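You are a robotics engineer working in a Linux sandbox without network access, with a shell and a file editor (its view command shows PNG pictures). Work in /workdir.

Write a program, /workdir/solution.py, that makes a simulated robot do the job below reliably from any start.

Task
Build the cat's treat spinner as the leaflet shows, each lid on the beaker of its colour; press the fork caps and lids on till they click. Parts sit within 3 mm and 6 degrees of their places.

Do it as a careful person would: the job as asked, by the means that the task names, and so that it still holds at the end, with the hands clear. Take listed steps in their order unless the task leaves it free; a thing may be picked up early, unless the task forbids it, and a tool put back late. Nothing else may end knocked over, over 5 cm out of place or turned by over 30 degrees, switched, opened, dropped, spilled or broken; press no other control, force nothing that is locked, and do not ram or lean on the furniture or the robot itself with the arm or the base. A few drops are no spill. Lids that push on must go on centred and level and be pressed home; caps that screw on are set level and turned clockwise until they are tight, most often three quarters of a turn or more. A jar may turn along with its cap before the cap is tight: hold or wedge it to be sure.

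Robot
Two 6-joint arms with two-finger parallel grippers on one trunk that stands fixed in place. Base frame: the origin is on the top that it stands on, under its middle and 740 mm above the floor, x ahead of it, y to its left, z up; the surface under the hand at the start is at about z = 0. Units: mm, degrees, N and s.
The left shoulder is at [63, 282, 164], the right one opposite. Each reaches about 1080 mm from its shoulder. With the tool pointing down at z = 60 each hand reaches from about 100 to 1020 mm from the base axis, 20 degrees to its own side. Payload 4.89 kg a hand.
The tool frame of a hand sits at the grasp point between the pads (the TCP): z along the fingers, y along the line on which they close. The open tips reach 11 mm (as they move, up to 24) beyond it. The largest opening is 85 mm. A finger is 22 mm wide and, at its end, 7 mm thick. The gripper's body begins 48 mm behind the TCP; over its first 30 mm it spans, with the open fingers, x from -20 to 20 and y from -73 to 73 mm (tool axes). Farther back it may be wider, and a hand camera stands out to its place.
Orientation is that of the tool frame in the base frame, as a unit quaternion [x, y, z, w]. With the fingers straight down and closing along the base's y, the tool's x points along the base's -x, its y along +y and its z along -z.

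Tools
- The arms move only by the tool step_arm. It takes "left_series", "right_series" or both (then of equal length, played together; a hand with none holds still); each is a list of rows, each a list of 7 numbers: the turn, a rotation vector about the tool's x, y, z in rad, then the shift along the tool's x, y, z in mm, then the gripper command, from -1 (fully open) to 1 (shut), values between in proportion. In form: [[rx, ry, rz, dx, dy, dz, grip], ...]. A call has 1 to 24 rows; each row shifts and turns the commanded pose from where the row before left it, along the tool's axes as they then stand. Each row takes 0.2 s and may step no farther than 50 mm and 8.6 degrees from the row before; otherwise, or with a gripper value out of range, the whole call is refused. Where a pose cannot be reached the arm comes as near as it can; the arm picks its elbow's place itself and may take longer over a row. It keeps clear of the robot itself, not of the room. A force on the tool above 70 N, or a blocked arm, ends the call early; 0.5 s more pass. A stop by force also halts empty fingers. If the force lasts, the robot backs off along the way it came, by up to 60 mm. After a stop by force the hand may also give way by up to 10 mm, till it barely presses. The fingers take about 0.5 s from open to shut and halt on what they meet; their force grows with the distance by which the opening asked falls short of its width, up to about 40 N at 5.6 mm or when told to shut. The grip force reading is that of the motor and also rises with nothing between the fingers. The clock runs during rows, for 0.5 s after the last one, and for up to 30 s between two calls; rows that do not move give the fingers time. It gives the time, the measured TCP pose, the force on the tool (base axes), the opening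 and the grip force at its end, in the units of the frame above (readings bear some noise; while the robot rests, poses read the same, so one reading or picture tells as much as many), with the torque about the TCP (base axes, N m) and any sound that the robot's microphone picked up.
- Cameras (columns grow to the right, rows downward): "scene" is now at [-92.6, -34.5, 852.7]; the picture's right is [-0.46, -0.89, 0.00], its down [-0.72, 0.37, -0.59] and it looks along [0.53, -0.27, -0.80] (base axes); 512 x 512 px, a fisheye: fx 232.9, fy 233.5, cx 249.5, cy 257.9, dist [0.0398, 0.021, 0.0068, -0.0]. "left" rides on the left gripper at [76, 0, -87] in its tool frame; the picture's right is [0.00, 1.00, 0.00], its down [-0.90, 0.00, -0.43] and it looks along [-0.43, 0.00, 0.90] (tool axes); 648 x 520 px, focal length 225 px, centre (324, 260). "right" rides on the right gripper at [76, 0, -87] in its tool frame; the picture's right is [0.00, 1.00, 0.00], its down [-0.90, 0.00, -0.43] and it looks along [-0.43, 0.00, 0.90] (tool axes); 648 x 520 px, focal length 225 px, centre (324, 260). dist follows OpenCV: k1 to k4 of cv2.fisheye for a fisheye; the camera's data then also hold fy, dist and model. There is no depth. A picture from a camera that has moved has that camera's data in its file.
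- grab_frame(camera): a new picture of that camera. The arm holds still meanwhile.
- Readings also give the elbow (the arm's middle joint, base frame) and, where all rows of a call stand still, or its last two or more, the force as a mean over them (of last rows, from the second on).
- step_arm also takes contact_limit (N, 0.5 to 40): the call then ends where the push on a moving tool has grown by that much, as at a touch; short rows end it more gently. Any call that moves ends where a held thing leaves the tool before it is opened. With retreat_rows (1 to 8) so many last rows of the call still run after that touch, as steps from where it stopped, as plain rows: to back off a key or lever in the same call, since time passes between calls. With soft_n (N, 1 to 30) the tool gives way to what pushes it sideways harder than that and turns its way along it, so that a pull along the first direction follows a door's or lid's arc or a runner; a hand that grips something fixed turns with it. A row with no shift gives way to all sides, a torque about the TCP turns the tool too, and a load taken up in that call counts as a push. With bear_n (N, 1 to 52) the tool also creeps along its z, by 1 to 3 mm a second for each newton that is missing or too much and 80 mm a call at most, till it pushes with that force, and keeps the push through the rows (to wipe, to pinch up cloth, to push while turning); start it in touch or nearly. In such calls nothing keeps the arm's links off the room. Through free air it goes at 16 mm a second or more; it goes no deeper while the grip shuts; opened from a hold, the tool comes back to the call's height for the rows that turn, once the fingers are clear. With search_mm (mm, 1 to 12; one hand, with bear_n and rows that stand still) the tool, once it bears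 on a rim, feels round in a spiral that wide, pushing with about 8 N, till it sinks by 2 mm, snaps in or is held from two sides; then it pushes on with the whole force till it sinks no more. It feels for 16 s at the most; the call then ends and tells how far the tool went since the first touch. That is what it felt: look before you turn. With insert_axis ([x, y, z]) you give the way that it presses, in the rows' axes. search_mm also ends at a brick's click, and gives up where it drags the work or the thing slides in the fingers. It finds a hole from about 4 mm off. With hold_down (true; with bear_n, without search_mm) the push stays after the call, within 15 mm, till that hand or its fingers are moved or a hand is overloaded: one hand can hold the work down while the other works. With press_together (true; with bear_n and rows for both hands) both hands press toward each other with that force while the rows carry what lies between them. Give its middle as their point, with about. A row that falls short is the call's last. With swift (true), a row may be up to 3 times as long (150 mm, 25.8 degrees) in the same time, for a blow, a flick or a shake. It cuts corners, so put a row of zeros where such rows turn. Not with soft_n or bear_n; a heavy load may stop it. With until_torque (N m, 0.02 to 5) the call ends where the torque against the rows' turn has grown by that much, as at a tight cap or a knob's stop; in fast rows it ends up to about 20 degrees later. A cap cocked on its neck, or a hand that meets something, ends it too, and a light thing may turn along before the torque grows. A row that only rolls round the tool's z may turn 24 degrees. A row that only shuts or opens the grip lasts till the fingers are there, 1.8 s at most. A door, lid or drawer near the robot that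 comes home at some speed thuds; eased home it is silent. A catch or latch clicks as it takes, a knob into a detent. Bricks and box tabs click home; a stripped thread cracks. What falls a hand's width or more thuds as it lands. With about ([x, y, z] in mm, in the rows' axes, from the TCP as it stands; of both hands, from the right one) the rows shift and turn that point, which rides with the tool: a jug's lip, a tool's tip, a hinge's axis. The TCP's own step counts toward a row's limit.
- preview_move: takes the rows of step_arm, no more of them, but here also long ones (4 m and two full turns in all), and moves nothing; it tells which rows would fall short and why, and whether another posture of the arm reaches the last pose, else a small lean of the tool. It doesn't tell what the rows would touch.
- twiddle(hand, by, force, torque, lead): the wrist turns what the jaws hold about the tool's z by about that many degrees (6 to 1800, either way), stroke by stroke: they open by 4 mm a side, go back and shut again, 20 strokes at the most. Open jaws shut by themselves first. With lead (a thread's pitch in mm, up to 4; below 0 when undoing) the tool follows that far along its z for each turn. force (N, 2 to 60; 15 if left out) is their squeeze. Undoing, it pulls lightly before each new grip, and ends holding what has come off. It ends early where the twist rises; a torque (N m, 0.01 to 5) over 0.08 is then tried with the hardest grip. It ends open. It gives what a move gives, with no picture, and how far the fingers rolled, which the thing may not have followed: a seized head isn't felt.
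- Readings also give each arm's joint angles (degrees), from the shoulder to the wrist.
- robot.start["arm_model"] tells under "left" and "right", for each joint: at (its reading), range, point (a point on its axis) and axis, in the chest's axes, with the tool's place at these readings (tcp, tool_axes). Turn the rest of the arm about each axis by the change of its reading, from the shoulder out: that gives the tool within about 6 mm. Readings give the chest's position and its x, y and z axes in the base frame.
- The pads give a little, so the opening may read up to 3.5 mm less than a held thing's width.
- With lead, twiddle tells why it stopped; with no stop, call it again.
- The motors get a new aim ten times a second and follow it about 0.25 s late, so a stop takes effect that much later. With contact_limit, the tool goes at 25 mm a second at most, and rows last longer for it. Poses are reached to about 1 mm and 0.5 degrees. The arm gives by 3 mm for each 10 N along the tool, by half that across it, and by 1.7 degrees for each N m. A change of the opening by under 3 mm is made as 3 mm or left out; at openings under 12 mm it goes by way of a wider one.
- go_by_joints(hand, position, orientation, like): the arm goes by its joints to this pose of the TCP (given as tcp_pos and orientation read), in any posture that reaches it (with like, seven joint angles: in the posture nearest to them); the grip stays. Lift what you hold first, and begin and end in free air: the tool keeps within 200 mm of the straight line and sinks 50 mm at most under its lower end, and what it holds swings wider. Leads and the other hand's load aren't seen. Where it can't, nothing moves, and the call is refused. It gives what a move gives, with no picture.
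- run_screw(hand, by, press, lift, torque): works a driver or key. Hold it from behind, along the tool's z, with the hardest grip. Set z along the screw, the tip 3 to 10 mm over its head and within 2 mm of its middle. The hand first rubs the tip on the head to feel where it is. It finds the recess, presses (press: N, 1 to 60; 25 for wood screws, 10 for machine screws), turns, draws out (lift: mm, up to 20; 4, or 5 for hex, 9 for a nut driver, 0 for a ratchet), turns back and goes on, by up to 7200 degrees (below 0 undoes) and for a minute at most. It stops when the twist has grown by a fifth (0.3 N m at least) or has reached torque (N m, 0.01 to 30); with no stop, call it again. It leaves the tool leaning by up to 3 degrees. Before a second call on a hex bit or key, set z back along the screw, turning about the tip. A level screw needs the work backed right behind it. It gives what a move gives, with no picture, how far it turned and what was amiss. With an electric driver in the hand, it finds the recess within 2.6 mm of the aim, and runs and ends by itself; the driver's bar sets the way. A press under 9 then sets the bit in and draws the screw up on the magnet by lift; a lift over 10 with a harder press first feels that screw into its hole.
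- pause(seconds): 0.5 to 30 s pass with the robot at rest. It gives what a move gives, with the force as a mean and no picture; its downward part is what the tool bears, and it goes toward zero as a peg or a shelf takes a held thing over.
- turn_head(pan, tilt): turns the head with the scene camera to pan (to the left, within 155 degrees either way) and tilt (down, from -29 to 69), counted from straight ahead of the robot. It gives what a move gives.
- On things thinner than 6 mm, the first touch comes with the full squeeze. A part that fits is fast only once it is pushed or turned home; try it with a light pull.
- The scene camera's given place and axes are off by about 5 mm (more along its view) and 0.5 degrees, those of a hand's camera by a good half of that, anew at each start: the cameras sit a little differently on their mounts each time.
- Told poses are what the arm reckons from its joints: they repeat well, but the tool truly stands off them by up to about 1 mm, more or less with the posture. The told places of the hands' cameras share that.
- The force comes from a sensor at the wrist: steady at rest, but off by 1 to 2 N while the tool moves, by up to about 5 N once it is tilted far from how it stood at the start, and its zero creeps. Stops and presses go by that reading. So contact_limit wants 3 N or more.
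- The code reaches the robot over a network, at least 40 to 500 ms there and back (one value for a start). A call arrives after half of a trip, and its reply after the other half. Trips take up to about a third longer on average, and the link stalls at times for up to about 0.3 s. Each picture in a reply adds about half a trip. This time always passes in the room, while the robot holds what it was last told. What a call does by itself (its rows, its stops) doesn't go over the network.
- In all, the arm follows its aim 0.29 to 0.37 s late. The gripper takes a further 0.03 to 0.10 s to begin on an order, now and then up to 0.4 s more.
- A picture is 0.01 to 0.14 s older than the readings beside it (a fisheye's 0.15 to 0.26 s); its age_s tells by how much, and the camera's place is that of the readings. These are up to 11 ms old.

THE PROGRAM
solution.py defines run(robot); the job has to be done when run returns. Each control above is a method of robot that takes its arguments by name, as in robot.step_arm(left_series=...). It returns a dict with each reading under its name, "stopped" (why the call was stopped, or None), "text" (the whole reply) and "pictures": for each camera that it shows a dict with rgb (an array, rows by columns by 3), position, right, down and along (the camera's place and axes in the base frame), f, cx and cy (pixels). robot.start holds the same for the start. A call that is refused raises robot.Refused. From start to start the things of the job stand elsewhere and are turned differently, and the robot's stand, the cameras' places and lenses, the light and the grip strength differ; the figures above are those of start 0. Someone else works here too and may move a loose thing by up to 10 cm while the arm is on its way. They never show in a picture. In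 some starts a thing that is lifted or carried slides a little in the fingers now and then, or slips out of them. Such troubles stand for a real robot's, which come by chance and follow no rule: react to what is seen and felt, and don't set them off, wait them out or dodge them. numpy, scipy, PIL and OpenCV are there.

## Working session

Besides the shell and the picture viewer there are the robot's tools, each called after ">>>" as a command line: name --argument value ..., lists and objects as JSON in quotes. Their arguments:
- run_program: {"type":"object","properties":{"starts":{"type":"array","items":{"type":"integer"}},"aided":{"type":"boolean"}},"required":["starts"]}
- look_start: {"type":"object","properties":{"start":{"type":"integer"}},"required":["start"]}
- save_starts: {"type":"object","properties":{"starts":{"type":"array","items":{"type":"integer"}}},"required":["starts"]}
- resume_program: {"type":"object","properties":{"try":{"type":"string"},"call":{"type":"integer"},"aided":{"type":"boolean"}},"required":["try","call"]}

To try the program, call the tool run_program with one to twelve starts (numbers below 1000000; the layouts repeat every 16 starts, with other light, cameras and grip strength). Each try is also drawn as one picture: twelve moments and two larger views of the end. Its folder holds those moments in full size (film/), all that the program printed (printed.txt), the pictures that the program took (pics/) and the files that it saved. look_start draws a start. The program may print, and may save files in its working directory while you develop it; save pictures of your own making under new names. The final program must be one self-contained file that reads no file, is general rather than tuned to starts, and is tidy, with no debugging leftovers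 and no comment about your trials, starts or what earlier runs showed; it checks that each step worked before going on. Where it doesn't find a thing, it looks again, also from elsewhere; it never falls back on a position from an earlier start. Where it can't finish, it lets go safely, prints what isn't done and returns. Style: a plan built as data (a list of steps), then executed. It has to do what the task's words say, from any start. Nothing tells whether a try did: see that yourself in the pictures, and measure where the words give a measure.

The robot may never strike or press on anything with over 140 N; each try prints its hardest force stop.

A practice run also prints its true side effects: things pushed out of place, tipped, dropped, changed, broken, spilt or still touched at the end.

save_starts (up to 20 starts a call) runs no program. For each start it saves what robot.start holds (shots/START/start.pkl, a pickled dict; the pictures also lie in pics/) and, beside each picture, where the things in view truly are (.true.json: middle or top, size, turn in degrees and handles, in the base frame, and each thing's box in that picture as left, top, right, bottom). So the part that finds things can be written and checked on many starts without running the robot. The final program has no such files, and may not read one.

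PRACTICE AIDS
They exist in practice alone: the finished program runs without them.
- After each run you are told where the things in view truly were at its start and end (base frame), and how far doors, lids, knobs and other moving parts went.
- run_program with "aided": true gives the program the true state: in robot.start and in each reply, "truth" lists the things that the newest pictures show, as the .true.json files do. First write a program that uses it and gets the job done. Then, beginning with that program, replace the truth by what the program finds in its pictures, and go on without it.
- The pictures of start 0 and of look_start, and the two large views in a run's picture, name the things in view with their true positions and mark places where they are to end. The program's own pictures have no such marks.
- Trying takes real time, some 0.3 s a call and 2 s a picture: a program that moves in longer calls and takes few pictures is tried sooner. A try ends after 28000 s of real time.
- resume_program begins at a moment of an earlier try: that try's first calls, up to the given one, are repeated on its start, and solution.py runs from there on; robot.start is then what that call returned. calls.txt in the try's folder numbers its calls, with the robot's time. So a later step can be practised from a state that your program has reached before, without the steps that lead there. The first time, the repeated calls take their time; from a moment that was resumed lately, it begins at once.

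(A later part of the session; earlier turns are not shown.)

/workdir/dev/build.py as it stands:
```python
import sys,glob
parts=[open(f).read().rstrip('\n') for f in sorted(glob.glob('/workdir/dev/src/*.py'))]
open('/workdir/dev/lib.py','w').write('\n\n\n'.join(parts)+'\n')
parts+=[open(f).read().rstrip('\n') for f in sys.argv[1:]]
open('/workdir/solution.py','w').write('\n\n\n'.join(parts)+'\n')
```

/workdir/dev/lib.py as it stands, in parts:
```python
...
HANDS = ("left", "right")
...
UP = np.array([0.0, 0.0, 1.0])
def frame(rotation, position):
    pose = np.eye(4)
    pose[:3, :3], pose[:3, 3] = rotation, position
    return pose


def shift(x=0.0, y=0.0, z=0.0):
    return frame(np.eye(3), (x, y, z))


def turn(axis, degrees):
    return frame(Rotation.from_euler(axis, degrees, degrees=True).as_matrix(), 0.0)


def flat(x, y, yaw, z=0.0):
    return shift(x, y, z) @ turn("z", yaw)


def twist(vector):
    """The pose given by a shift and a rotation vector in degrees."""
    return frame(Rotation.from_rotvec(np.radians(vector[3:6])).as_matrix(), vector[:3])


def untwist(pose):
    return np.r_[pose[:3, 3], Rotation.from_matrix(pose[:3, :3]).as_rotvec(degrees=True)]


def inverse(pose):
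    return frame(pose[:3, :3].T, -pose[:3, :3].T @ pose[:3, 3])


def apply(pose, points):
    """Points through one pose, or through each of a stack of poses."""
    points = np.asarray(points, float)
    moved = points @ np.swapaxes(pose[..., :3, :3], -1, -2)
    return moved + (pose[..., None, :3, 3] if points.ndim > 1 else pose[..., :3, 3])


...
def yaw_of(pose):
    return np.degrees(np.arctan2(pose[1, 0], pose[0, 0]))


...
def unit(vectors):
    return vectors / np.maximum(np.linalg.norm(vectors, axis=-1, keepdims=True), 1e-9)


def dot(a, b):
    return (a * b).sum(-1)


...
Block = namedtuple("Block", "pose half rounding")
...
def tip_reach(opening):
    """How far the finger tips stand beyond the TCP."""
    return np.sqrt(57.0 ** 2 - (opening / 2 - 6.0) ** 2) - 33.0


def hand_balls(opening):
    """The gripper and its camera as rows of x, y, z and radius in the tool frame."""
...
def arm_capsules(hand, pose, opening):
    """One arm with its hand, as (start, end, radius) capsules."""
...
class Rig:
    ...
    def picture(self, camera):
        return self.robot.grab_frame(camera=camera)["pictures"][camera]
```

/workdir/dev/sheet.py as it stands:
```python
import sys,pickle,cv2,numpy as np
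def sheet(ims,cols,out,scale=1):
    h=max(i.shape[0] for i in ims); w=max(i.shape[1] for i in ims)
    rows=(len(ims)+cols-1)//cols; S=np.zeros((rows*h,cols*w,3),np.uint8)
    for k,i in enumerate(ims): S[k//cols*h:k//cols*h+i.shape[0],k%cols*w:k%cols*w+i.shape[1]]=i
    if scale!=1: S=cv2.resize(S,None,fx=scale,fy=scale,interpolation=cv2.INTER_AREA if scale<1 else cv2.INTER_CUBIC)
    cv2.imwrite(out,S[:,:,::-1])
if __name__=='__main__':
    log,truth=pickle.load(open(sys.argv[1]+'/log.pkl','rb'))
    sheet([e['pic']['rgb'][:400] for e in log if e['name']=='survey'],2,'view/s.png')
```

```bash
cd /workdir
cat > dev/src/30_shapes.py <<'E'
# ---------------------------------------------------------------- the things and their shapes

COLOURS = ("red", "yellow", "blue")
SOCKETS_X, SOCKETS_Y, RECESS_Y = 86.1 * np.array([-1.5, -0.5, 0.5, 1.5]), 30.0, -46.0
BASE_TOP, PIN_HEIGHT = 27.0, 56.0
ALL_FACES, MOST_FACES = ("side", "top", "bottom"), 26


def oblong(length, width, x=0.0, y=0.0):
    return np.array([(-1, -1), (1, -1), (1, 1), (-1, 1)]) * (length / 2, width / 2) + (x, y)


def circle(radius, corners=24):
    angles = np.arange(corners) * 2 * np.pi / corners
    return radius * np.c_[np.cos(angles), np.sin(angles)]


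class Prism:
    """A convex outline drawn up along z, with a paint on some of its faces.

    Its edges are rows of a point, the edge's direction and, for both faces that meet there, the
    normal (zero if unpainted) and the way into the face. A clockwise outline makes a hole.
    """

    def __init__(self, outline, low, high, paint, faces=ALL_FACES, pose=np.eye(4)):
        here = np.c_[outline, np.zeros(len(outline))]
        spans = np.roll(here, -1, 0) - here
        along = unit(spans)
        out = np.cross(along, UP)
        side, top, bottom = (float(face in faces) for face in ALL_FACES)
        rows = []
        for i, corner in enumerate(here):
            rows += self._edge(corner + high * UP, spans[i], side * out[i], top * UP, -UP, -out[i])
            rows += self._edge(corner + low * UP, spans[i], side * out[i], -bottom * UP, UP, -out[i])
            rows += self._edge(corner + low * UP, (high - low) * UP, side * out[i],
                               side * out[i - 1], along[i], -along[i - 1])
        rotation, origin = pose[:3, :3], pose[:3, 3]
        self.paint, self.edges = paint, np.array(rows) @ rotation.T
        self.edges[:, 0] += origin
        self.corners = apply(pose, np.vstack([here + low * UP, here + high * UP]))
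        normals = np.vstack([out, UP, -UP]) @ rotation.T
        offsets = np.r_[dot(out, here), high, -low] + normals @ origin
        self.planes = np.resize(np.c_[normals, offsets], (MOST_FACES, 4))

    @staticmethod
    def _edge(start, span, *faces):
        length = np.linalg.norm(span)
        count = int(np.clip(length / 4.5, 1, 16))
        return [(start + span * (k + 1) / (count + 1), span / length, *faces) for k in range(count)]


class Shape:
    """What a kind of thing looks like, the room it takes up, and the ways in which it can rest."""

    def __init__(self, prisms, blocks, rests, yaw_step):
        self.prisms, self.blocks, self.rests, self.yaw_step = prisms, blocks, rests, yaw_step
        self.edges = np.vstack([p.edges for p in prisms])
        self.edge_paints = np.concatenate([[p.paint] * len(p.edges) for p in prisms])
        self.planes = np.array([p.planes for p in prisms])
        self.paints = np.array([p.paint for p in prisms])
        self.corners = np.vstack([p.corners for p in prisms])
        self.middle = (self.corners.min(0) + self.corners.max(0)) / 2
        self.radius = np.linalg.norm(self.corners - self.middle, axis=1).max()

    def depths(self, points):
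        """How far each point lies within each prism."""
        return (self.planes[..., 3] - np.einsum("pk,sfk->psf", points, self.planes[..., :3])).min(2)

    def hits(self, eye, rays):
        """At which multiple of its length each ray enters each prism; infinite where it misses."""
        speed = np.einsum("pk,sfk->psf", rays, self.planes[..., :3])
        times = (self.planes[..., 3] - self.planes[..., :3] @ eye) / np.where(speed, speed, 1e-12)
        enters = np.where(speed < 0, times, -np.inf).max(2)
        leaves = np.where(speed >= 0, times, np.inf).min(2)
        return np.where((enters < leaves) & (leaves > 0), enters, np.inf)

    def resting(self, rotation, x=0.0, y=0.0, support=0.0):
        """The pose with this rotation that has the middle over x, y and stands on the support."""
        place = np.array([x, y, 0]) - rotation[:3, :3] @ self.middle
        place[2] = support - (self.corners @ rotation[2, :3]).min()
        return frame(rotation[:3, :3], place)


def slab(length, width, low, high, rounding=0.0):
    return Block(shift(z=(low + high) / 2), np.array([length, width, high - low]) / 2, rounding)


def beaker_shape(colour):
    axle = shift(z=PIN_HEIGHT) @ turn("y", 90)
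    prisms = [Prism(circle(25), 0, 80, "bare"), Prism(circle(25.4), 48, 64, colour, ("side",)),
              Prism(circle(25.2), 0, 8, colour, ("side",))]
    for end in (axle, turn("z", 180) @ axle):
        prisms += [Prism(circle(6.5, 12), 25, 33.5, colour, pose=end),
                   Prism(circle(4, 12), 33.5, 41.5, colour, pose=end)]
    blocks = [slab(50, 50, 0, 80, 25), slab(83, 12, PIN_HEIGHT - 6, PIN_HEIGHT + 6)]
    lying = [turn("x", 90) @ turn("z", roll) for roll in (-28, 0, 28)]
    return Shape(prisms, blocks, [np.eye(4)] + lying, 10)


def plain_shape(outline, height, paint, yaw_step, rounding=0.0):
    rests = [np.eye(4), turn("x", 90), turn("y", 90)]
    blocks = [slab(*np.ptp(outline, axis=0), 0, height, rounding)]
    return Shape([Prism(outline, 0, height, paint)], blocks, rests, yaw_step)


def upright_shape():
    prisms = [Prism(oblong(18, 30), 0, 94, "light")]
    prisms += [Prism(oblong(18, 10, 0, y), 94, 113, "light") for y in (-10, 10)]
    return Shape(prisms, [slab(18, 30, 0, 113)], [np.eye(4), turn("x", 90), turn("y", 90)], 12)


def base_shape():
    outlines = [oblong(320, 170), oblong(202, 52, 0, RECESS_Y)[::-1]]
    outlines += [oblong(18.7, 30.6, x, SOCKETS_Y)[::-1] for x in SOCKETS_X]
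    prisms = [Prism(outline, 0, BASE_TOP, "bright", ("top",)) for outline in outlines]
    return Shape(prisms, [slab(320, 170, 0, BASE_TOP)], [np.eye(4)], 3)


def leaflet_shape():
    sheet = shift(y=-96.5) @ turn("x", -26.8)
    blocks = [Block(sheet @ shift(0, 30, 148.5), np.array([210, 30, 148.5]), 0.0),
              Block(shift(0, 55, 100), np.array([210, 45, 100]), 0.0), slab(420, 193, 0, 6)]
    prisms = [Prism(oblong(420, 3, 0, 1.5), 0, 297, "bare", pose=sheet),
              Prism(oblong(420, 193), 0, 2, "bare")]
    return Shape(prisms, blocks, [np.eye(4)], 3)


class Thing:
    """Something on the table. Its pose is None while it is not found; its seat is its pose on
    the base once it is built in."""

    def __init__(self, kind, shape, colour=None):
        self.kind, self.shape, self.colour = kind, shape, colour
        self.name = f"{colour} {kind}" if colour else kind
        self.pose = self.seat = None

    @property
    def middle(self):
        return apply(self.pose, self.shape.middle)

    def blocks(self):
        return [Block(self.pose @ b.pose, b.half, b.rounding) for b in self.shape.blocks]


def make_things():
    upright, cap = upright_shape(), plain_shape(oblong(24, 36.8), 17, "dark", 15)
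    things = [Thing("base", base_shape()), Thing("leaflet", leaflet_shape()),
              Thing("trough", plain_shape(oblong(200, 50), 22, "teal", 5))]
    things += [Thing("beaker", beaker_shape(colour), colour) for colour in COLOURS]
    things += [Thing("lid", plain_shape(circle(28.4), 16, colour, 30, 28.4), colour)
               for colour in COLOURS]
    return things + [Thing("upright", upright) for _ in range(4)] + [Thing("cap", cap) for _ in range(4)]
E
cat > dev/src/40_view.py <<'E'
# ---------------------------------------------------------------- pictures

CAMERA_MOUNT = twist(np.array([76.35, 0.0, -86.6, -19.99, -19.99, 88.36]))
GRIPPER_ROW, MASK_STEP = 420, 4


def ramp(values, zero, one):
    return np.clip((values - zero) / (one - zero), 0, 1)


def paint_maps(rgb, clear):
    """How much each pixel looks like each paint, judged against the wood of the table."""
    logs = np.log(cv2.GaussianBlur(rgb.astype(np.float32), (0, 0), 0.7) + 8)
    warm, cool, level = logs[..., 0] - logs[..., 1], logs[..., 2] - logs[..., 1], logs.mean(2)
    wood = clear & (warm > 0.08) & (warm < 0.5) & (cool < -0.1) & (cool > -1.1) & (level > 3.6)
    if wood.sum() < 500:
        wood = clear
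    warm, cool, level = (m - np.median(m[wood]) for m in (warm, cool, level))
    pale = cool - 0.3 * np.maximum(level, -1.2)
    maps = dict(red=ramp(warm, 0.25, 0.55), blue=ramp(cool, 0.5, 0.7) * ramp(warm, -0.25, -0.45),
                teal=ramp(warm, -0.28, -0.48) * ramp(cool, 0.62, 0.5),
                yellow=ramp(pale, -0.25, -0.6) * ramp(warm, 0.14, 0.07))
    coloured = np.maximum.reduce(list(maps.values()))
    other = ramp(np.maximum(pale, -warm - 0.02), 0.06, 0.17)
    dark = ramp(cool - 0.4 * level, 0.3, 0.44)
    maps.update(bare=np.maximum(coloured, other), light=other * (1 - coloured) * (1 - dark),
                dark=other * (1 - coloured) * dark, bright=level / 0.45)
    around = cv2.morphologyEx(level, cv2.MORPH_CLOSE, np.ones((25, 25)))
    maps["hole"] = ramp(around - level, 0.35, 0.9) * ramp(cool, 0.25, 0.12) * (1 - coloured)
    return maps


class View:
    """A picture from a hand's camera; mounts holds how far each camera is off its told place."""

    def __init__(self, picture, hand, mounts, opening, capsules):
        axes = np.c_[picture["right"], picture["down"], picture["along"]]
        self.told = frame(Rotation.from_matrix(axes).as_matrix(), picture["position"])
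        self.tool = self.told @ inverse(CAMERA_MOUNT)
        self.hand, self.mounts, self.rgb = hand, mounts, picture["rgb"]
        self.focal, self.centre = picture["f"], np.array([picture["cx"], picture["cy"]]) - 0.5
        self.clear = self._clear_of_robot(opening, capsules)
        self.paint = paint_maps(self.rgb, self.clear)

    @property
    def pose(self):
        return self.told @ self.mounts[self.hand]

    def project(self, points):
        local = apply(inverse(self.pose), points)
        return self.centre + self.focal * local[..., :2] / np.maximum(local[..., 2:], 1.0)

    def sees(self, pixels):
        """Whether these pixels lie in the picture and show no part of the robot."""
        return sample(self.clear.view(np.uint8), pixels, cv2.INTER_NEAREST) > 0

    def _clear_of_robot(self, opening, capsules):
        height, width = self.rgb.shape[:2]
        pixels = np.dstack(np.meshgrid(np.arange(0, width, MASK_STEP), np.arange(0, height, MASK_STEP)))
        slopes = (pixels + (MASK_STEP - 1) / 2 - self.centre) / self.focal
        rays = unit(np.dstack([slopes, np.ones(pixels.shape[:2])])).astype(np.float32)
        balls = [(apply(self.tool, ball[:3]), ball[3] + 1) for ball in hand_balls(opening)
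                 if ball[2] > -80]
        for start, end, radius in capsules:
            count = int(2 * np.linalg.norm(end - start) / radius) + 2
            balls += [(centre, radius + 8) for centre in np.linspace(start, end, count)]
        centres = apply(inverse(self.pose), [centre for centre, _ in balls])
        tangents = dot(centres, centres) - np.array([radius for _, radius in balls]) ** 2
        near = tangents > 0
        hidden = (rays @ centres[near].T.astype(np.float32) > np.sqrt(tangents[near])).any(2)
        clear = cv2.resize((~hidden).view(np.uint8), (width, height), interpolation=cv2.INTER_NEAREST) > 0
        clear[GRIPPER_ROW:] = clear[:4] = clear[:, :4] = clear[:, -4:] = False
        return clear

    def clear_of(self, things):
        """The pixels that show neither the robot nor these things."""
        clear = self.clear.astype(np.uint8)
        for thing in things:
            for prism in thing.shape.prisms:
                pixels = np.clip(self.project(apply(thing.pose, prism.corners)), -2e4, 2e4)
                cv2.fillConvexPoly(clear, cv2.convexHull(pixels.round().astype(np.int32)), 0)
        return cv2.erode(clear, np.ones((5, 5)))


def sample(image, pixels, method=cv2.INTER_LINEAR):
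    """The image's values at rows of pixel places."""
    places = np.clip(pixels, -1e4, 1e4).astype(np.float32).reshape(len(pixels), -1, 2)
    values = cv2.remap(image, places, None, method)
    return values.reshape(pixels.shape[:-1] + image.shape[2:])
E
cat > dev/cls.py <<'E'
import sys; sys.path.insert(0,'dev')
import pickle,time
from lib import *
from sheet import sheet
def mkview(e,mounts):
    caps=[(np.array([0.,0,0]),np.array([-160.,0,860]),45.)]
    for h in HANDS:
        c=arm_capsules(h,e['poses'][h],e['opening'][h]); caps+=c[:9] if h==e['cam'] else c
    return View(e['pic'],e['cam'],mounts,e['opening'][e['cam']],caps)
PAL=dict(red=(255,0,0),yellow=(255,230,0),blue=(0,60,255),teal=(0,200,170),light=(255,255,255),dark=(130,0,160),hole=(255,130,0))
def show(v):
    im=sum(v.paint[k][...,None]*np.array(c) for k,c in PAL.items())
    im=np.where(v.clear[...,None],im,im*.3+v.rgb*.5)
    return np.clip(im,0,255).astype(np.uint8)
if __name__=='__main__':
    ims=[]; mounts={h:np.eye(4) for h in HANDS}
    for s,i in ((0,1),(3,0),(7,4),(7,6),(13,0),(13,6),(15,0),(8,5),(4,6)):
        log,truth=pickle.load(open(f'runs/009_start{s}/log.pkl','rb'))
        S=[e for e in log if e['name']=='survey']; t=time.time(); v=mkview(S[i],mounts); print(time.time()-t)
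        ims.append(show(v)[:430])
    L=pickle.load(open('runs/012_start0/log.pkl','rb'))
    ims+=[show(mkview(L[i],mounts))[:430] for i in (4,17,39)]
    sheet(ims,3,'view/s.png',.85)
E
python3 dev/build.py && python3 dev/cls.py
```

```text
0.0742032527923584
0.06658077239990234
0.06551885604858398
0.06989836692810059
0.05967831611633301
0.06707644462585449
0.06360793113708496
0.05468010902404785
0.05745816230773926
```

View /workdir/view/s.png

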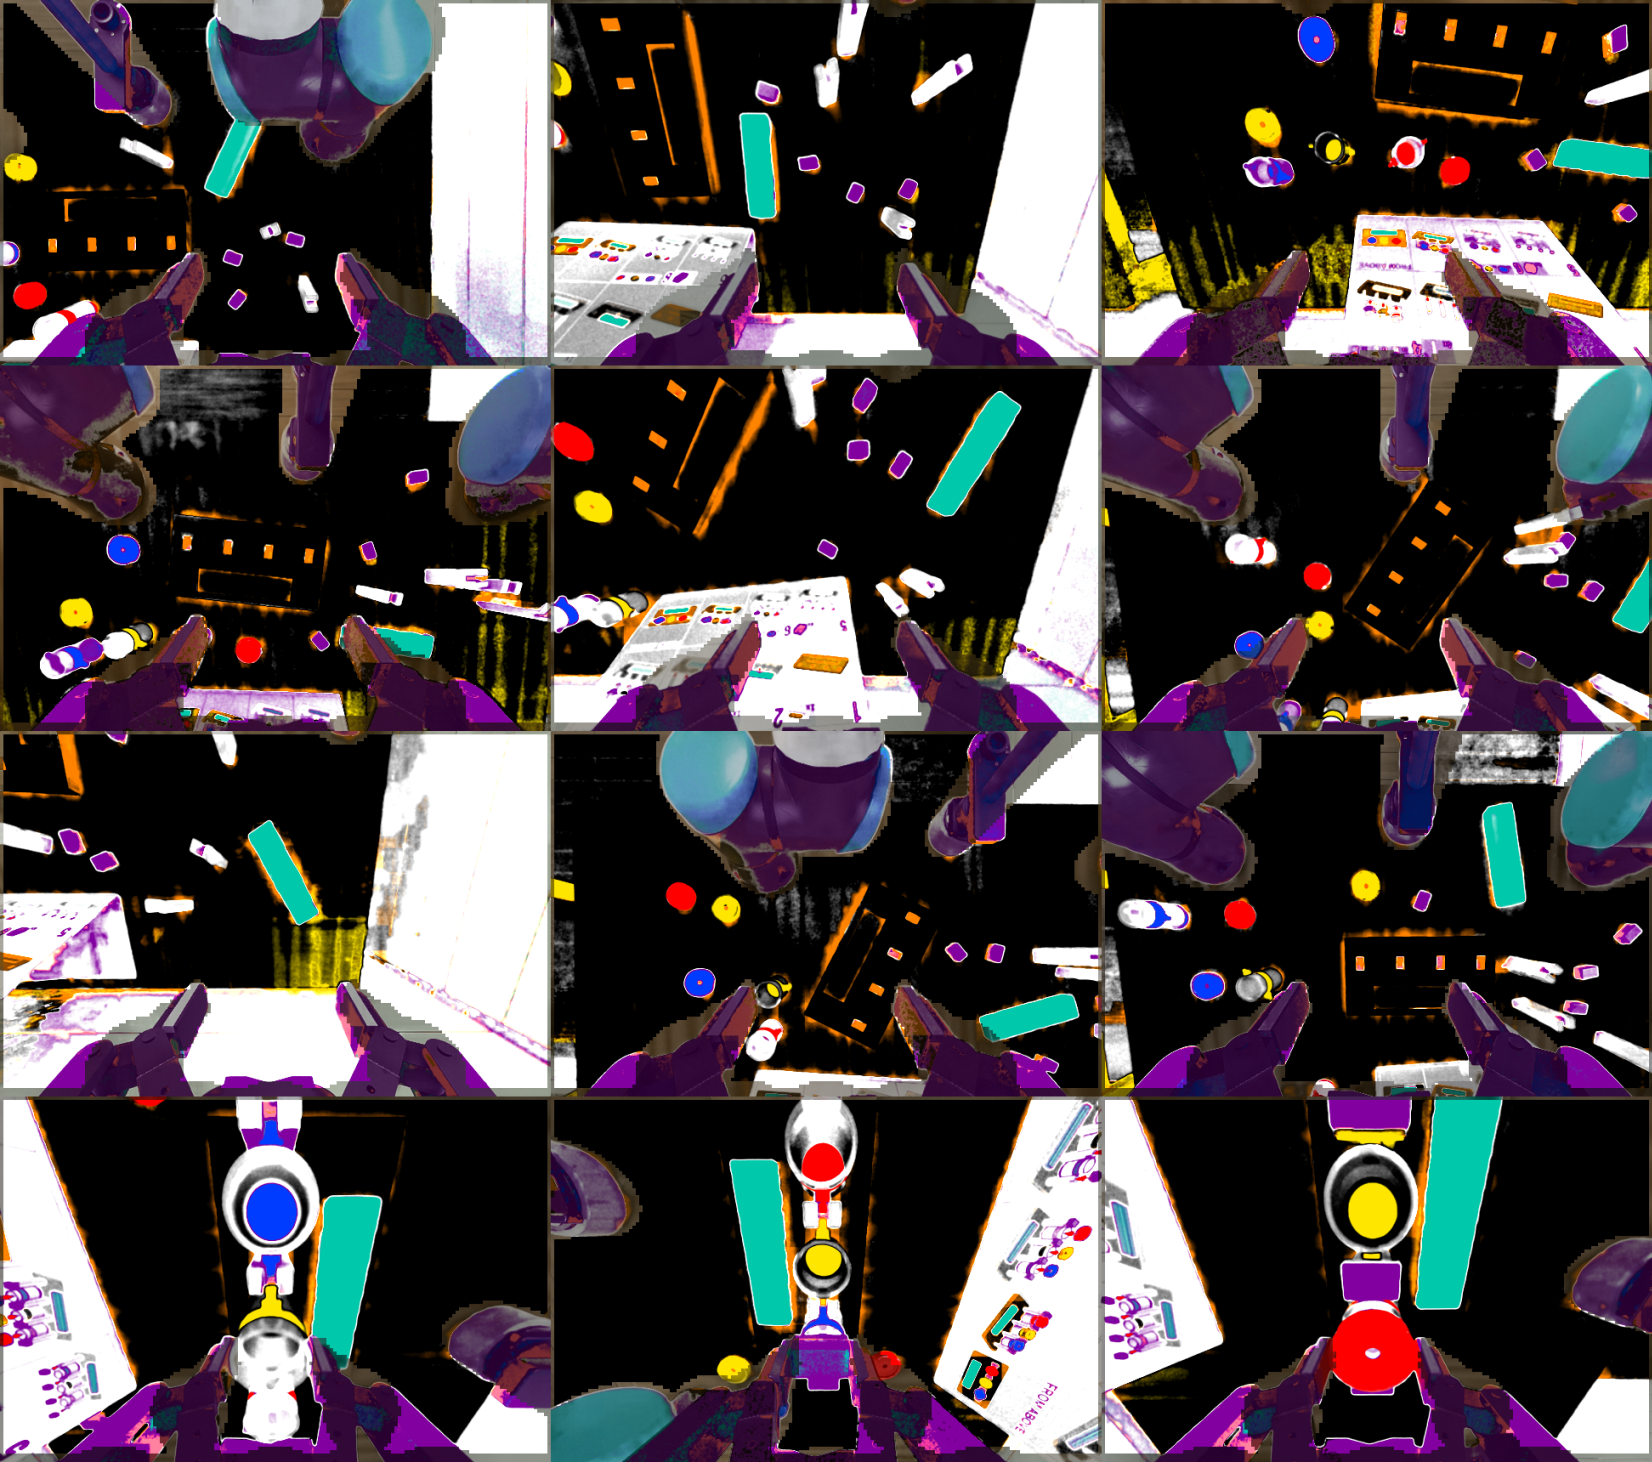

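```bash
cd /workdir && python3 - <<'E'
s=open('dev/src/40_view.py').read()
a=s.index('def paint_maps'); b=s.index('class View')
s=s[:a]+'''def wood_nearby(colours, wood):
    """The colour of the wood round each pixel, as a smooth map."""
    def spread(image):
        small = cv2.resize(image.astype(np.float32), None, fx=0.125, fy=0.125,
                           interpolation=cv2.INTER_AREA)
        return cv2.resize(cv2.GaussianBlur(small, (0, 0), 3), wood.shape[::-1])

    usual = np.median(colours[wood], axis=0)
    return (spread(colours * wood[..., None]) + 0.05 * usual) / (spread(wood) + 0.05)[..., None]


def paint_maps(rgb, clear):
    """How much each pixel looks like each paint, judged against the wood of the table."""
    logs = np.log(cv2.GaussianBlur(rgb.astype(np.float32), (0, 0), 0.7) + 8)
    colours = np.dstack([logs[..., 0] - logs[..., 1], logs[..., 2] - logs[..., 1], logs.mean(2)])
    warm, cool, level = colours.transpose(2, 0, 1)
    wood = clear & (warm > 0.08) & (warm < 0.5) & (cool < -0.1) & (cool > -1.1) & (level > 3.6)
    wood = wood if wood.sum() > 500 else clear
    warm, cool, level = (colours - np.median(colours[wood], axis=0)).transpose(2, 0, 1)
    wood = wood & (np.abs(cool - 0.3 * level + 0.17) < 0.29) & (np.abs(warm - 0.06) < 0.13)
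    warm, cool, level = (colours - wood_nearby(colours, wood if wood.any() else clear)).transpose(2, 0, 1)
    pale = cool - 0.3 * np.maximum(level, -1.2)
    maps = dict(red=ramp(warm, 0.25, 0.55), blue=ramp(cool, 0.5, 0.7) * ramp(warm, -0.25, -0.45),
                teal=ramp(warm, -0.28, -0.48) * ramp(cool, 0.7, 0.55),
                yellow=ramp(pale, -0.22, -0.55) * ramp(warm, 0.12, 0.05))
    coloured = np.maximum.reduce(list(maps.values()))
    other = ramp(np.maximum(pale, -1.5 * warm), 0.06, 0.17)
    dark = ramp(cool - 0.5 * level, 0.3, 0.46) * ramp(level, 0.35, 0.15)
    maps.update(bare=np.maximum(coloured, other), light=other * (1 - coloured) * (1 - dark),
                dark=other * (1 - coloured) * dark, bright=level / 0.45)
    around = cv2.morphologyEx(np.ascontiguousarray(level), cv2.MORPH_CLOSE, np.ones((25, 25)))
    maps["hole"] = ramp(around - level, 0.35, 0.9) * ramp(cool, 0.25, 0.12) * (1 - coloured)
    return {name: values.astype(np.float32) for name, values in maps.items()}


'''+s[b:]
s=s.replace('''        balls = [(apply(self.tool, ball[:3]), ball[3] + 1) for ball in hand_balls(opening)
                 if ball[2] > -80]
''','''        balls = [(apply(self.tool, ball[:3]), ball[3]) for ball in hand_balls(opening) if ball[2] > -80]
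        balls += [(apply(self.tool, (8, side * y, z)), 17) for side in (-1, 1)
                  for y, z in ((opening / 2 + 22, -36), (opening / 4 + 42, -55), (66, -72))]
''')
open('dev/src/40_view.py','w').write(s)
E
cat > dev/src/42_fit.py <<'E'
# ---------------------------------------------------------------- fitting shapes to pictures

Match = namedtuple("Match", "points slopes misses weights")
Body = namedtuple("Body", "things pivot slack")
ON_TABLE, ANYHOW = np.array([20, 20, 0, 0, 0, 20.0]), np.array([20, 20, 20, 20, 20, 20.0])
MOUNT_SLACK = np.array([4, 4, 4, 0.5, 0.5, 0.5])
SEARCH_STEP, EDGE_SPAN = 0.5, 3


def open_edges(view, thing, scene):
    """The places where the thing's paints should be seen to end: points, paints, pixels, and the
    direction in the picture from outside the paint to inside."""
    edges, eye = thing.shape.edges, view.pose[:3, 3]
    facing = dot(edges[:, 2:4], apply(inverse(thing.pose), eye) - edges[:, :1]) > 0
    border = facing[:, 0] != facing[:, 1]
    edges, paints = edges[border], thing.shape.edge_paints[border]
    inward = np.where(facing[border, :1], edges[:, 4], edges[:, 5]) @ thing.pose[:3, :3].T
    points = apply(thing.pose, edges[:, 0])
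    across = unit(np.cross(edges[:, 1] @ thing.pose[:3, :3].T, points - eye))
    across *= np.sign(dot(across, inward))[:, None]
    pixels = view.project(points)
    tangents = view.project(points + 0.1 * edges[:, 1] @ thing.pose[:3, :3].T) - pixels
    normals = unit(tangents[:, ::-1] * (-1, 1))
    normals *= np.sign(dot(normals, view.project(points + 0.1 * across) - pixels))[:, None]
    if not len(points):
        return points, paints, pixels, normals
    seen = view.sees(pixels + 2 * normals) & view.sees(pixels - 2 * normals)
    gap = 1.5 * np.linalg.norm(points - eye, axis=1, keepdims=True) / view.focal
    for other in scene:
        seen[seen] = ~spoils(other, thing, eye, points[seen], (gap * across)[seen], paints[seen])
    return points[seen], paints[seen], pixels[seen], normals[seen]


def spoils(other, thing, eye, points, inward, paints):
    """Which of a thing's edge points the other thing hides, or backs with a like paint."""
    spoilt = np.zeros(len(points), bool)
    near = np.linalg.norm(np.cross(unit(points - eye), other.middle - eye), axis=1) < other.shape.radius + 4
    if not near.any() or other is thing and other.kind == "base":
        return spoilt
    local, paints = inverse(other.pose), paints[near, None]
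    start = apply(local, eye)
    outer, inner = (other.shape.hits(start, apply(local, points[near] + side * inward[near]) - start)
                    for side in (-1, 1))
    solid = other.shape.paints[None]
    alike = (solid != "bright") & ((solid == paints) | (paints == "bare") | (paints == "bright")
                                   | (paints == "light") & (solid == "bare"))
    depth = 1 - (6 if other is thing else 2) / np.linalg.norm(points[near] - eye, axis=1)[:, None]
    hidden = outer < depth if other is thing else np.minimum(outer, inner) < depth
    spoilt[near] = (hidden | alike & np.isfinite(outer)).any(1)
    return spoilt


def match_edges(view, thing, scene, reach):
    """For each open edge point, the edge that the picture shows within so many pixels of it."""
    points, paints, pixels, normals = open_edges(view, thing, scene)
    if not len(points):
        return Match(points, points, np.zeros(0), np.zeros(0))
    count = int(reach / SEARCH_STEP) + 1
    offsets = SEARCH_STEP * np.arange(-count - EDGE_SPAN, count + EDGE_SPAN + 1)
    lines = pixels[:, None] + offsets[:, None] * normals[:, None]
    paint = np.zeros(lines.shape[:2], np.float32)
    for name in set(paints):
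        paint[paints == name] = sample(view.paint[name], lines[paints == name])
    rise = np.clip(paint[:, 2 * EDGE_SPAN:] - paint[:, :-2 * EDGE_SPAN], 0, 1)
    colours = sample(view.tones, lines)[:, EDGE_SPAN - 1:1 - EDGE_SPAN]
    change = np.linalg.norm(colours[:, 2:] - colours[:, :-2], axis=2)
    offsets = offsets[EDGE_SPAN:-EDGE_SPAN]
    peaks = (change[:, 1:-1] >= change[:, :-2]) & (change[:, 1:-1] >= change[:, 2:])
    merit = peaks * (rise * np.sqrt(change) / (1 + 0.5 * (offsets / reach) ** 2))[:, 1:-1]
    rows, best = np.arange(len(points)), merit.argmax(1) + 1
    before, peak, after = (change[rows, best + k] for k in (-1, 0, 1))
    fraction = np.clip(0.5 * (before - after) / np.minimum(before - 2 * peak + after, -1e-6), -1, 1)
    weights = (merit.max(1) > 0) * ramp(rise[rows, best], 0.12, 0.5)
    local = apply(inverse(view.pose), points)
    slopes = np.c_[normals, -dot(normals, local[:, :2]) / local[:, 2]] * view.focal / local[:, 2:]
    return Match(points, slopes @ view.pose[:3, :3].T, offsets[best] + SEARCH_STEP * fraction, weights)


def leverage(match, pivot):
    """How many pixels each matched point moves for a twist about the pivot."""
    turning = np.radians(np.cross(match.points - pivot[:3, 3], match.slopes))
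    return np.c_[match.slopes @ pivot[:3, :3], turning @ pivot[:3, :3]]


def loose(thing, slack=ON_TABLE):
    return Body([thing], shift(*thing.middle), slack)


def fit(views, bodies, scene, reaches=(6, 4, 2.5, 2), calibrate=False):
    """Move each body, within its slack, till its edges lie on those of the pictures. With
    calibrate, the cameras' mounts are corrected too. Returns how far each unknown is in doubt."""
    hands = sorted({view.hand for view in views}) if calibrate else []
    slack = np.concatenate([body.slack for body in bodies] + [MOUNT_SLACK] * len(hands))
    moved, stiffness = np.zeros(len(slack)), np.diag(1 / np.maximum(slack, 1e-4) ** 2)
    for reach in reaches:
        tables, misses, weights = [], [], []
        for view, (b, body) in itertools.product(views, enumerate(bodies)):
            for thing in body.things:
                match = match_edges(view, thing, scene, reach)
                table = np.zeros((len(match.points), len(slack) // 6, 6))
                table[:, b] = leverage(match, body.pivot)
                if calibrate:
                    table[:, len(bodies) + hands.index(view.hand)] = -leverage(match, view.pose)
                tables.append(table.reshape(-1, len(slack)))
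                misses.append(match.misses)
                weights.append(match.weights)
        table, misses, weights = np.vstack(tables), np.concatenate(misses), np.concatenate(weights)
        change = np.zeros(len(slack))
        for scale in np.geomspace(reach / 2, reach / 5, 5):
            trusted = table.T * weights / (1 + ((misses - table @ change) / scale) ** 2)
            normal = trusted @ table + stiffness
            change = np.linalg.solve(normal, trusted @ misses - stiffness @ moved)
        moved += change
        steps = [twist(step) for step in change.reshape(-1, 6)]
        for body, step in zip(bodies, steps):
            for thing in body.things:
                thing.pose = body.pivot @ step @ inverse(body.pivot) @ thing.pose
        for hand, step in zip(hands, steps[len(bodies):]):
            views[0].mounts[hand] = views[0].mounts[hand] @ step
    return np.sqrt(np.diag(np.linalg.inv(normal))).reshape(-1, 6)


def evidence(views, things, scene):
    """The share of the things' open edges that the pictures bear out, and how many are open."""
    matches = [match_edges(view, thing, scene, 2.5) for view in views for thing in things]
    borne = np.concatenate([m.weights * ramp(np.abs(m.misses), 2.2, 1.0) for m in matches])
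    return borne.sum() / (len(borne) + 2), len(borne)
E
sed -i 's|        self.paint = paint_maps(self.rgb, self.clear)|        self.paint = paint_maps(self.rgb, self.clear)\n        self.tones = cv2.GaussianBlur(self.rgb.astype(np.float32), (0, 0), 0.6)|' dev/src/40_view.py
cat > dev/viz.py <<'E'
import sys; sys.path.insert(0,'dev')
import pickle,time
from lib import *
from sheet import sheet
from cls import mkview,show
np.set_printoptions(suppress=True,precision=2,linewidth=200)
def overlay(v,things,scene,k=2,box=None,reach=2.5):
    im=cv2.resize(np.clip((v.rgb/255.)**.8*255,0,255).astype(np.uint8),None,fx=k,fy=k,interpolation=cv2.INTER_CUBIC)
    for t in things:
        m=match_edges(v,t,scene,reach)
        for p,mi,w in zip(v.project(m.points),m.misses,m.weights):
            c=(0,255,0) if w>.4 and abs(mi)<.7 else (0,200,255) if w>.4 and abs(mi)<1.5 else (255,0,255)
            q=(p+.5)*k-.5; cv2.circle(im,(int(q[0]*8),int(q[1]*8)),8,c,-1,cv2.LINE_AA,3)
    return im if box is None else im[box[1]*k:box[3]*k,box[0]*k:box[2]*k]
def around(v,t,scene,r=60,size=400):
    u=v.project(t.middle[None])[0]; x=int(np.clip(u[0]-r,0,648-2*r)); y=int(np.clip(u[1]-r,0,520-2*r))
    return cv2.resize(overlay(v,[t],scene,4,(x,y,x+2*r,y+2*r)),(size,size),interpolation=cv2.INTER_AREA)
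NAME={'spinner base':'base','treat trough':'trough','fork cap':'cap'}
def from_truth(truth):
    things=make_things()
    for t in truth:
        n=NAME.get(t['name'],t['name'])
        if t['tilt']>3: continue
        c=[x for x in things if x.name==n and x.pose is None]
        if c: c[0].pose=flat(*t['centre'][:2],t['yaw'],t['foot_top_z'][0])
    return [t for t in things if t.pose is not None]
E
cat > dev/t_fit.py <<'E'
from viz import *
for s in map(int,sys.argv[1:]):
    log,truth=pickle.load(open(f'runs/009_start{s}/log.pkl','rb'))
    mounts={h:np.eye(4) for h in HANDS}; V=[mkview(e,mounts) for e in log if e['cam']!='scene']
    T=from_truth(truth); P0=[t.pose.copy() for t in T]; t0=time.time()
    d=fit(V,[loose(t) for t in T if t.kind!='leaflet'],T,calibrate=True)
    print(s,'t',round(time.time()-t0,1),[untwist(mounts[h]) for h in HANDS],d[-2:].max(0))
    for t,p in zip(T,P0):
        if len(sys.argv)==2: print(t.name.ljust(14),(t.pose-p)[:2,3],round((yaw_of(t.pose)-yaw_of(p)+180)%360-180,1),np.array(evidence(V,[t],T)))
    E=np.array([(t.pose-p)[:2,3] for t,p in zip(T,P0) if t.kind!='leaflet']); print('   mean',E.mean(0),'std',E.std(0))
sheet([overlay(V[i],T,T,2)[:800] for i in (2,9)],1,'view/s.png')
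E
python3 dev/build.py && python3 dev/t_fit.py 0
```

```text
0 t 3.1 [array([ 3.6 , -0.54, -1.88,  0.11, -0.01,  0.02]), array([ 2.27,  1.68, -3.6 , -0.09,  0.23, -0.06])] [0.15 0.2  0.11 0.03 0.02 0.01]
base           [ 0.29 -0.14] 0.3 [   0.97 3082.  ]
leaflet        [0. 0.] 0.0 [  0.51 521.  ]
trough         [-0.81  0.95] -0.4 [  0.82 616.  ]
red beaker     [ 0.28 -0.37] 0.4 [   0.59 1182.  ]
yellow beaker  [ 0.46 -1.06] -1.0 [  0.63 823.  ]
blue beaker    [-0.36 -0.47] -0.2 [   0.46 1151.  ]
red lid        [0.11 0.39] 13.3 [  0.91 375.  ]
yellow lid     [-0.08 -0.06] 4.8 [  0.83 328.  ]
blue lid       [-0.74  0.1 ] -4.2 [  0.91 360.  ]
upright        [0.15 0.11] -0.1 [  0.8 845. ]
upright        [0.59 0.24] 0.2 [  0.85 698.  ]
upright        [0.24 0.04] 0.1 [  0.85 831.  ]
upright        [ 0.54 -0.01] -0.4 [  0.73 661.  ]
cap            [0.61 0.34] -1.0 [  0.87 373.  ]
cap            [ 1.06 -0.21] -0.1 [  0.79 448.  ]
cap            [ 0.44 -0.11] 0.8 [ 0.74 74.  ]
cap            [0.6  0.92] -0.3 [  0.71 299.  ]
   mean [0.21 0.04] std [0.49 0.48]
```

View /workdir/view/s.png

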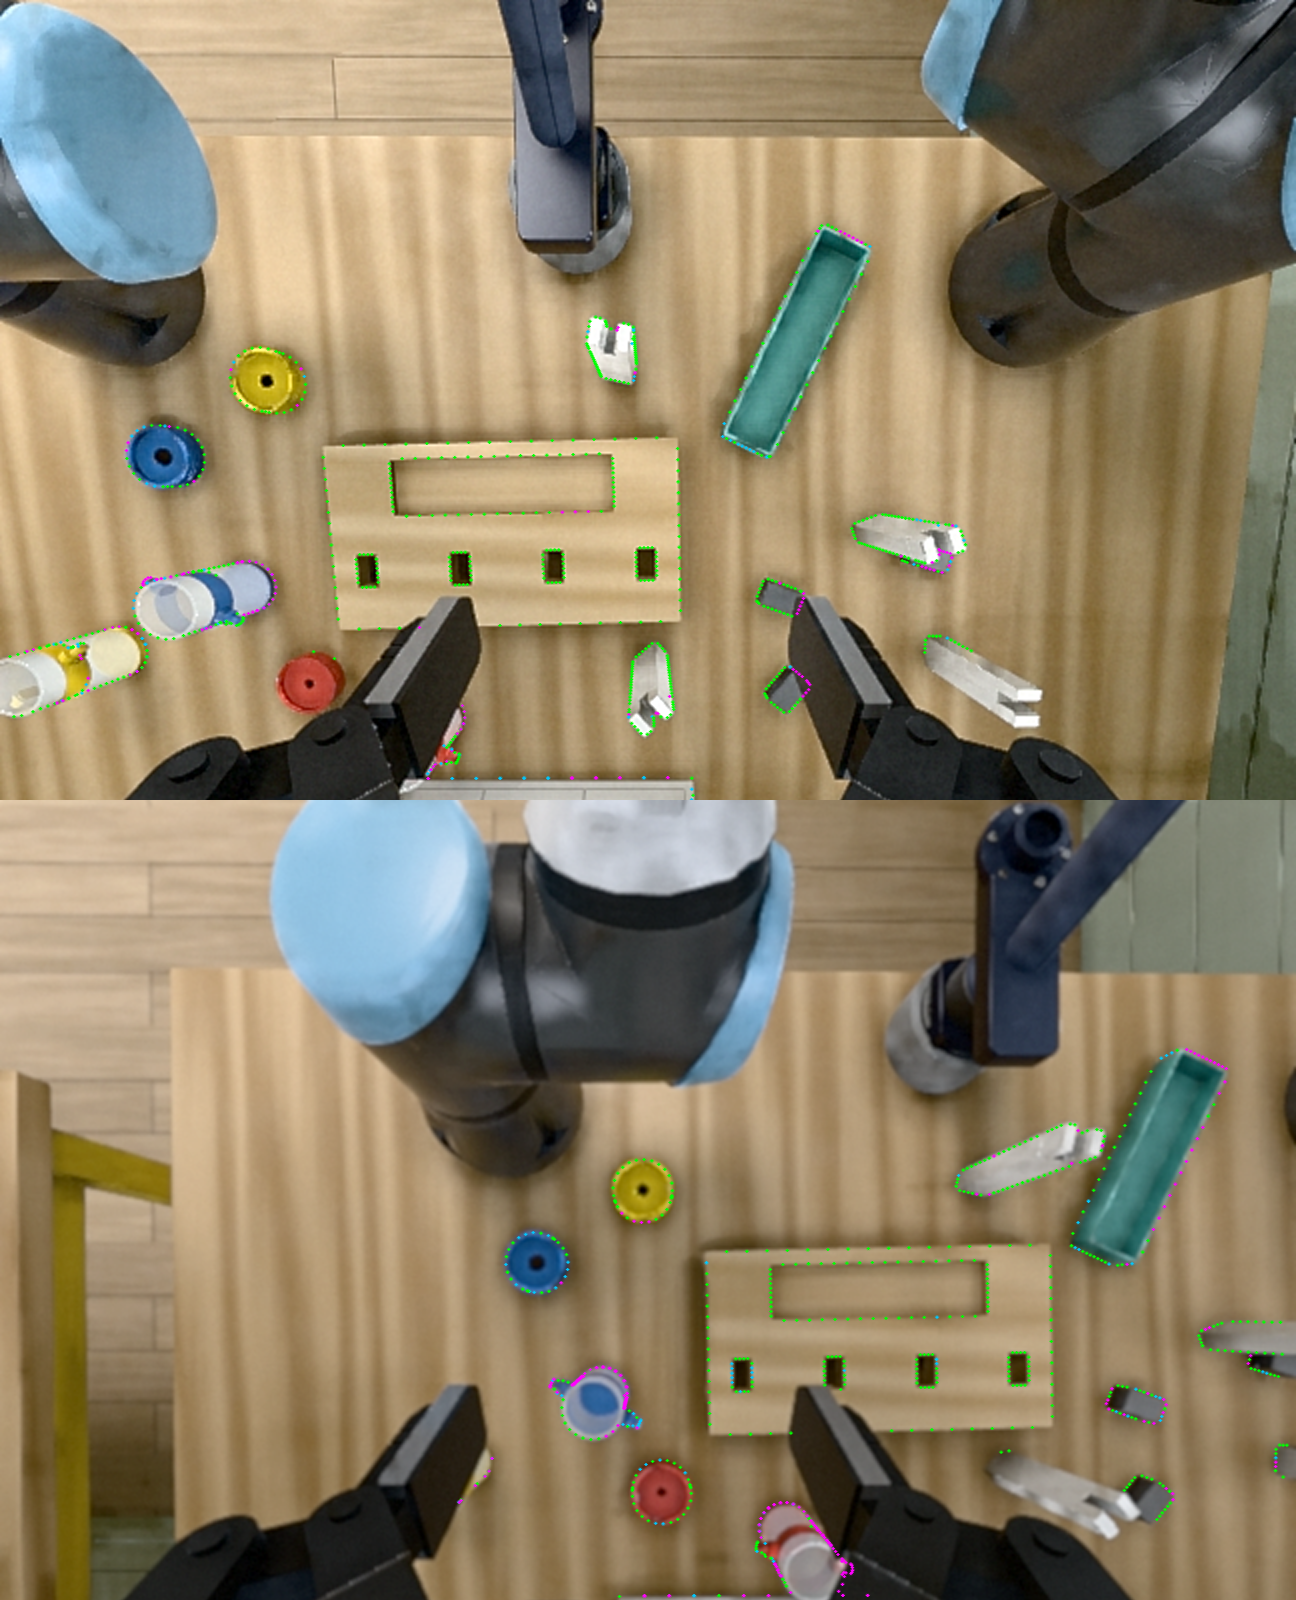

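```bash
cd /workdir && python3 - <<'E'
s=open('dev/src/40_view.py').read()
a=s.index('        balls = [(apply(self.tool, ball[:3])'); b=s.index('    def clear_of')
s=s[:a]+'''        balls = [(centre, radius + 8) for start, end, radius in capsules for centre in
                 np.linspace(start, end, int(2 * np.linalg.norm(end - start) / radius) + 2)]
        centres = apply(inverse(self.pose), [centre for centre, _ in balls])
        tangents = dot(centres, centres) - np.array([radius for _, radius in balls]) ** 2
        near = tangents > 0
        hidden = (rays @ centres[near].T.astype(np.float32) > np.sqrt(tangents[near])).any(2)
        clear = cv2.resize((~hidden).view(np.uint8), (width, height), interpolation=cv2.INTER_NEAREST)
        half, tip = opening / 2, tip_reach(opening)
        pad = [(x, y, z) for x in (-12, 12) for y in (half - 0.5, half + 8) for z in (tip + 1, tip - 38)]
        links = [(x, y, z) for x, sides, z in ((14, (half - 2, half + 24), tip - 40),
                                               (20, (12, 46 + half / 1.5), -62))
                 for x in (-x, x) for y in sides]
        for corners, side in itertools.product((pad, links), (-1, 1)):
            self._blank(clear, apply(self.tool, np.multiply(corners, (1, side, 1))))
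        clear[GRIPPER_ROW:] = clear[:4] = clear[:, :4] = clear[:, -4:] = 0
        return clear

    def _blank(self, mask, corners):
        pixels = np.clip(self.project(corners), -2e4, 2e4).round().astype(np.int32)
        cv2.fillConvexPoly(mask, cv2.convexHull(pixels), 0)

    def clear_of(self, things):
        """The pixels that show neither the robot nor these things."""
        clear = self.clear.copy()
        for thing in things:
            for prism in thing.shape.prisms:
                self._blank(clear, apply(thing.pose, prism.corners))
        return cv2.erode(clear, np.ones((5, 5)))


'''+s[s.index('def sample'):]
s=s.replace("paint_maps(self.rgb, self.clear)","paint_maps(self.rgb, self.clear > 0)").replace("self.clear.view(np.uint8), pixels","self.clear, pixels")
open('dev/src/40_view.py','w').write(s)
s=open('dev/cls.py').read().replace("v.clear[...,None],im","v.clear[...,None]>0,im"); open('dev/cls.py','w').write(s)
E
cat > dev/t_close.py <<'E'
from viz import *
mounts=dict(left=twist(np.array([3.6,-.54,-1.88,.11,-.01,.02])),right=twist(np.array([2.27,1.68,-3.6,-.09,.23,-.06])))
L=pickle.load(open('runs/011_start0/log.pkl','rb'))+pickle.load(open('runs/012_start0/log.pkl','rb'))
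KN=dict(t='trough',u='upright',c='cap'); CN=dict(r='red',y='yellow',b='blue')
def world(e):
    things=make_things(); out={}
    for n,P in e['parts'].items():
        nm=KN[n[0]] if n[0] in KN else CN[n[0]]+(' beaker' if n[1]=='b' else ' lid')
        t=[x for x in things if x.name==nm and x.pose is None][0]; t.pose=P.copy(); out[n]=t
        if nm=='cap' and P[2,3]>50: t.pose[2,3]=116.5
        if n[1]=='l' and P[2,3]>50: t.pose[2,3]=123
        if n[1]=='b' and P[2,3]>20: t.pose[2,3]=51
    things[0].pose=flat(290.7,-66.3,-88.7); things[1].pose=flat(644,-100,-90); out['base']=things[0]; out['leaflet']=things[1]
    return out
if __name__=='__main__':
    ims=[]
    for i,e in enumerate(L):
        if e['name'].startswith('pre') and e['name'][4:] in ('trough','u0','rb','yb','bb','c0','rl'):
            v=mkview(e,mounts); W=world(e); t=W[e['name'][4:]]; p=t.pose.copy(); S=list(W.values())
            d=fit([v],[loose(t)],S); print(e['name'],(t.pose-p)[:2,3],round(yaw_of(t.pose)-yaw_of(p),1),evidence([v],[t],S),d[0,[0,1,5]])
            ims.append(around(v,t,S,150 if 'tr' in e['name'] else 50 if 'c0' not in e['name'] else 35))
    sheet(ims,4,'view/s.png')
E
python3 dev/build.py && python3 dev/t_close.py
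```

```text
pre trough [-0.18 -0.08] -0.0 (np.float64(0.9436815103870773), 54) [0.16 0.17 0.18]
pre trough [ 0.   -0.28] -0.0 (np.float64(0.9453024368394922), 43) [0.3  0.18 0.14]
pre u0 [0.8  0.16] 0.5 (np.float64(0.8932784134224396), 71) [0.31 0.25 1.52]
pre u0 [0.54 0.31] 1.3 (np.float64(0.8842004465350243), 69) [0.26 0.21 1.29]
pre rb [-1.15  0.25] -0.1 (np.float64(0.5480984772312072), 95) [0.26 0.38 1.2 ]
pre rb [-1.23  0.02] -4.0 (np.float64(0.49469705663526875), 87) [0.22 0.35 1.91]
pre yb [-0.23 -0.2 ] 0.2 (np.float64(0.4633374182351252), 95) [0.29 0.3  0.83]
pre yb [-0.29 -0.39] 0.1 (np.float64(0.5215655758580713), 86) [0.25 0.24 2.2 ]
pre bb [-0.94  0.88] -0.9 (np.float64(0.3553612714897231), 95) [0.35 0.34 0.75]
pre bb [-1.01  0.98] -1.4 (np.float64(0.22861032241872323), 86) [0.4  0.4  1.22]
pre yb [-0.79 -0.15] -0.2 (np.float64(0.5615149296783035), 95) [0.26 0.3  1.07]
pre yb [-0.78  0.01] -0.3 (np.float64(0.56936089768918), 86) [0.19 0.22 1.33]
pre c0 [0.92 0.66] 0.4 (np.float64(0.7510851439426416), 32) [0.33 0.35 1.85]
pre c0 [0.83 0.53] 0.1 (np.float64(0.8440295264510532), 32) [0.27 0.27 1.53]
pre rl [-0.18  0.33] 2.5 (np.float64(0.835277540340546), 30) [ 0.47  0.31 12.55]
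pre rl [-0.58  0.43] 0.9 (np.float64(0.9064053338019722), 30) [0.35 0.25 9.05]
```

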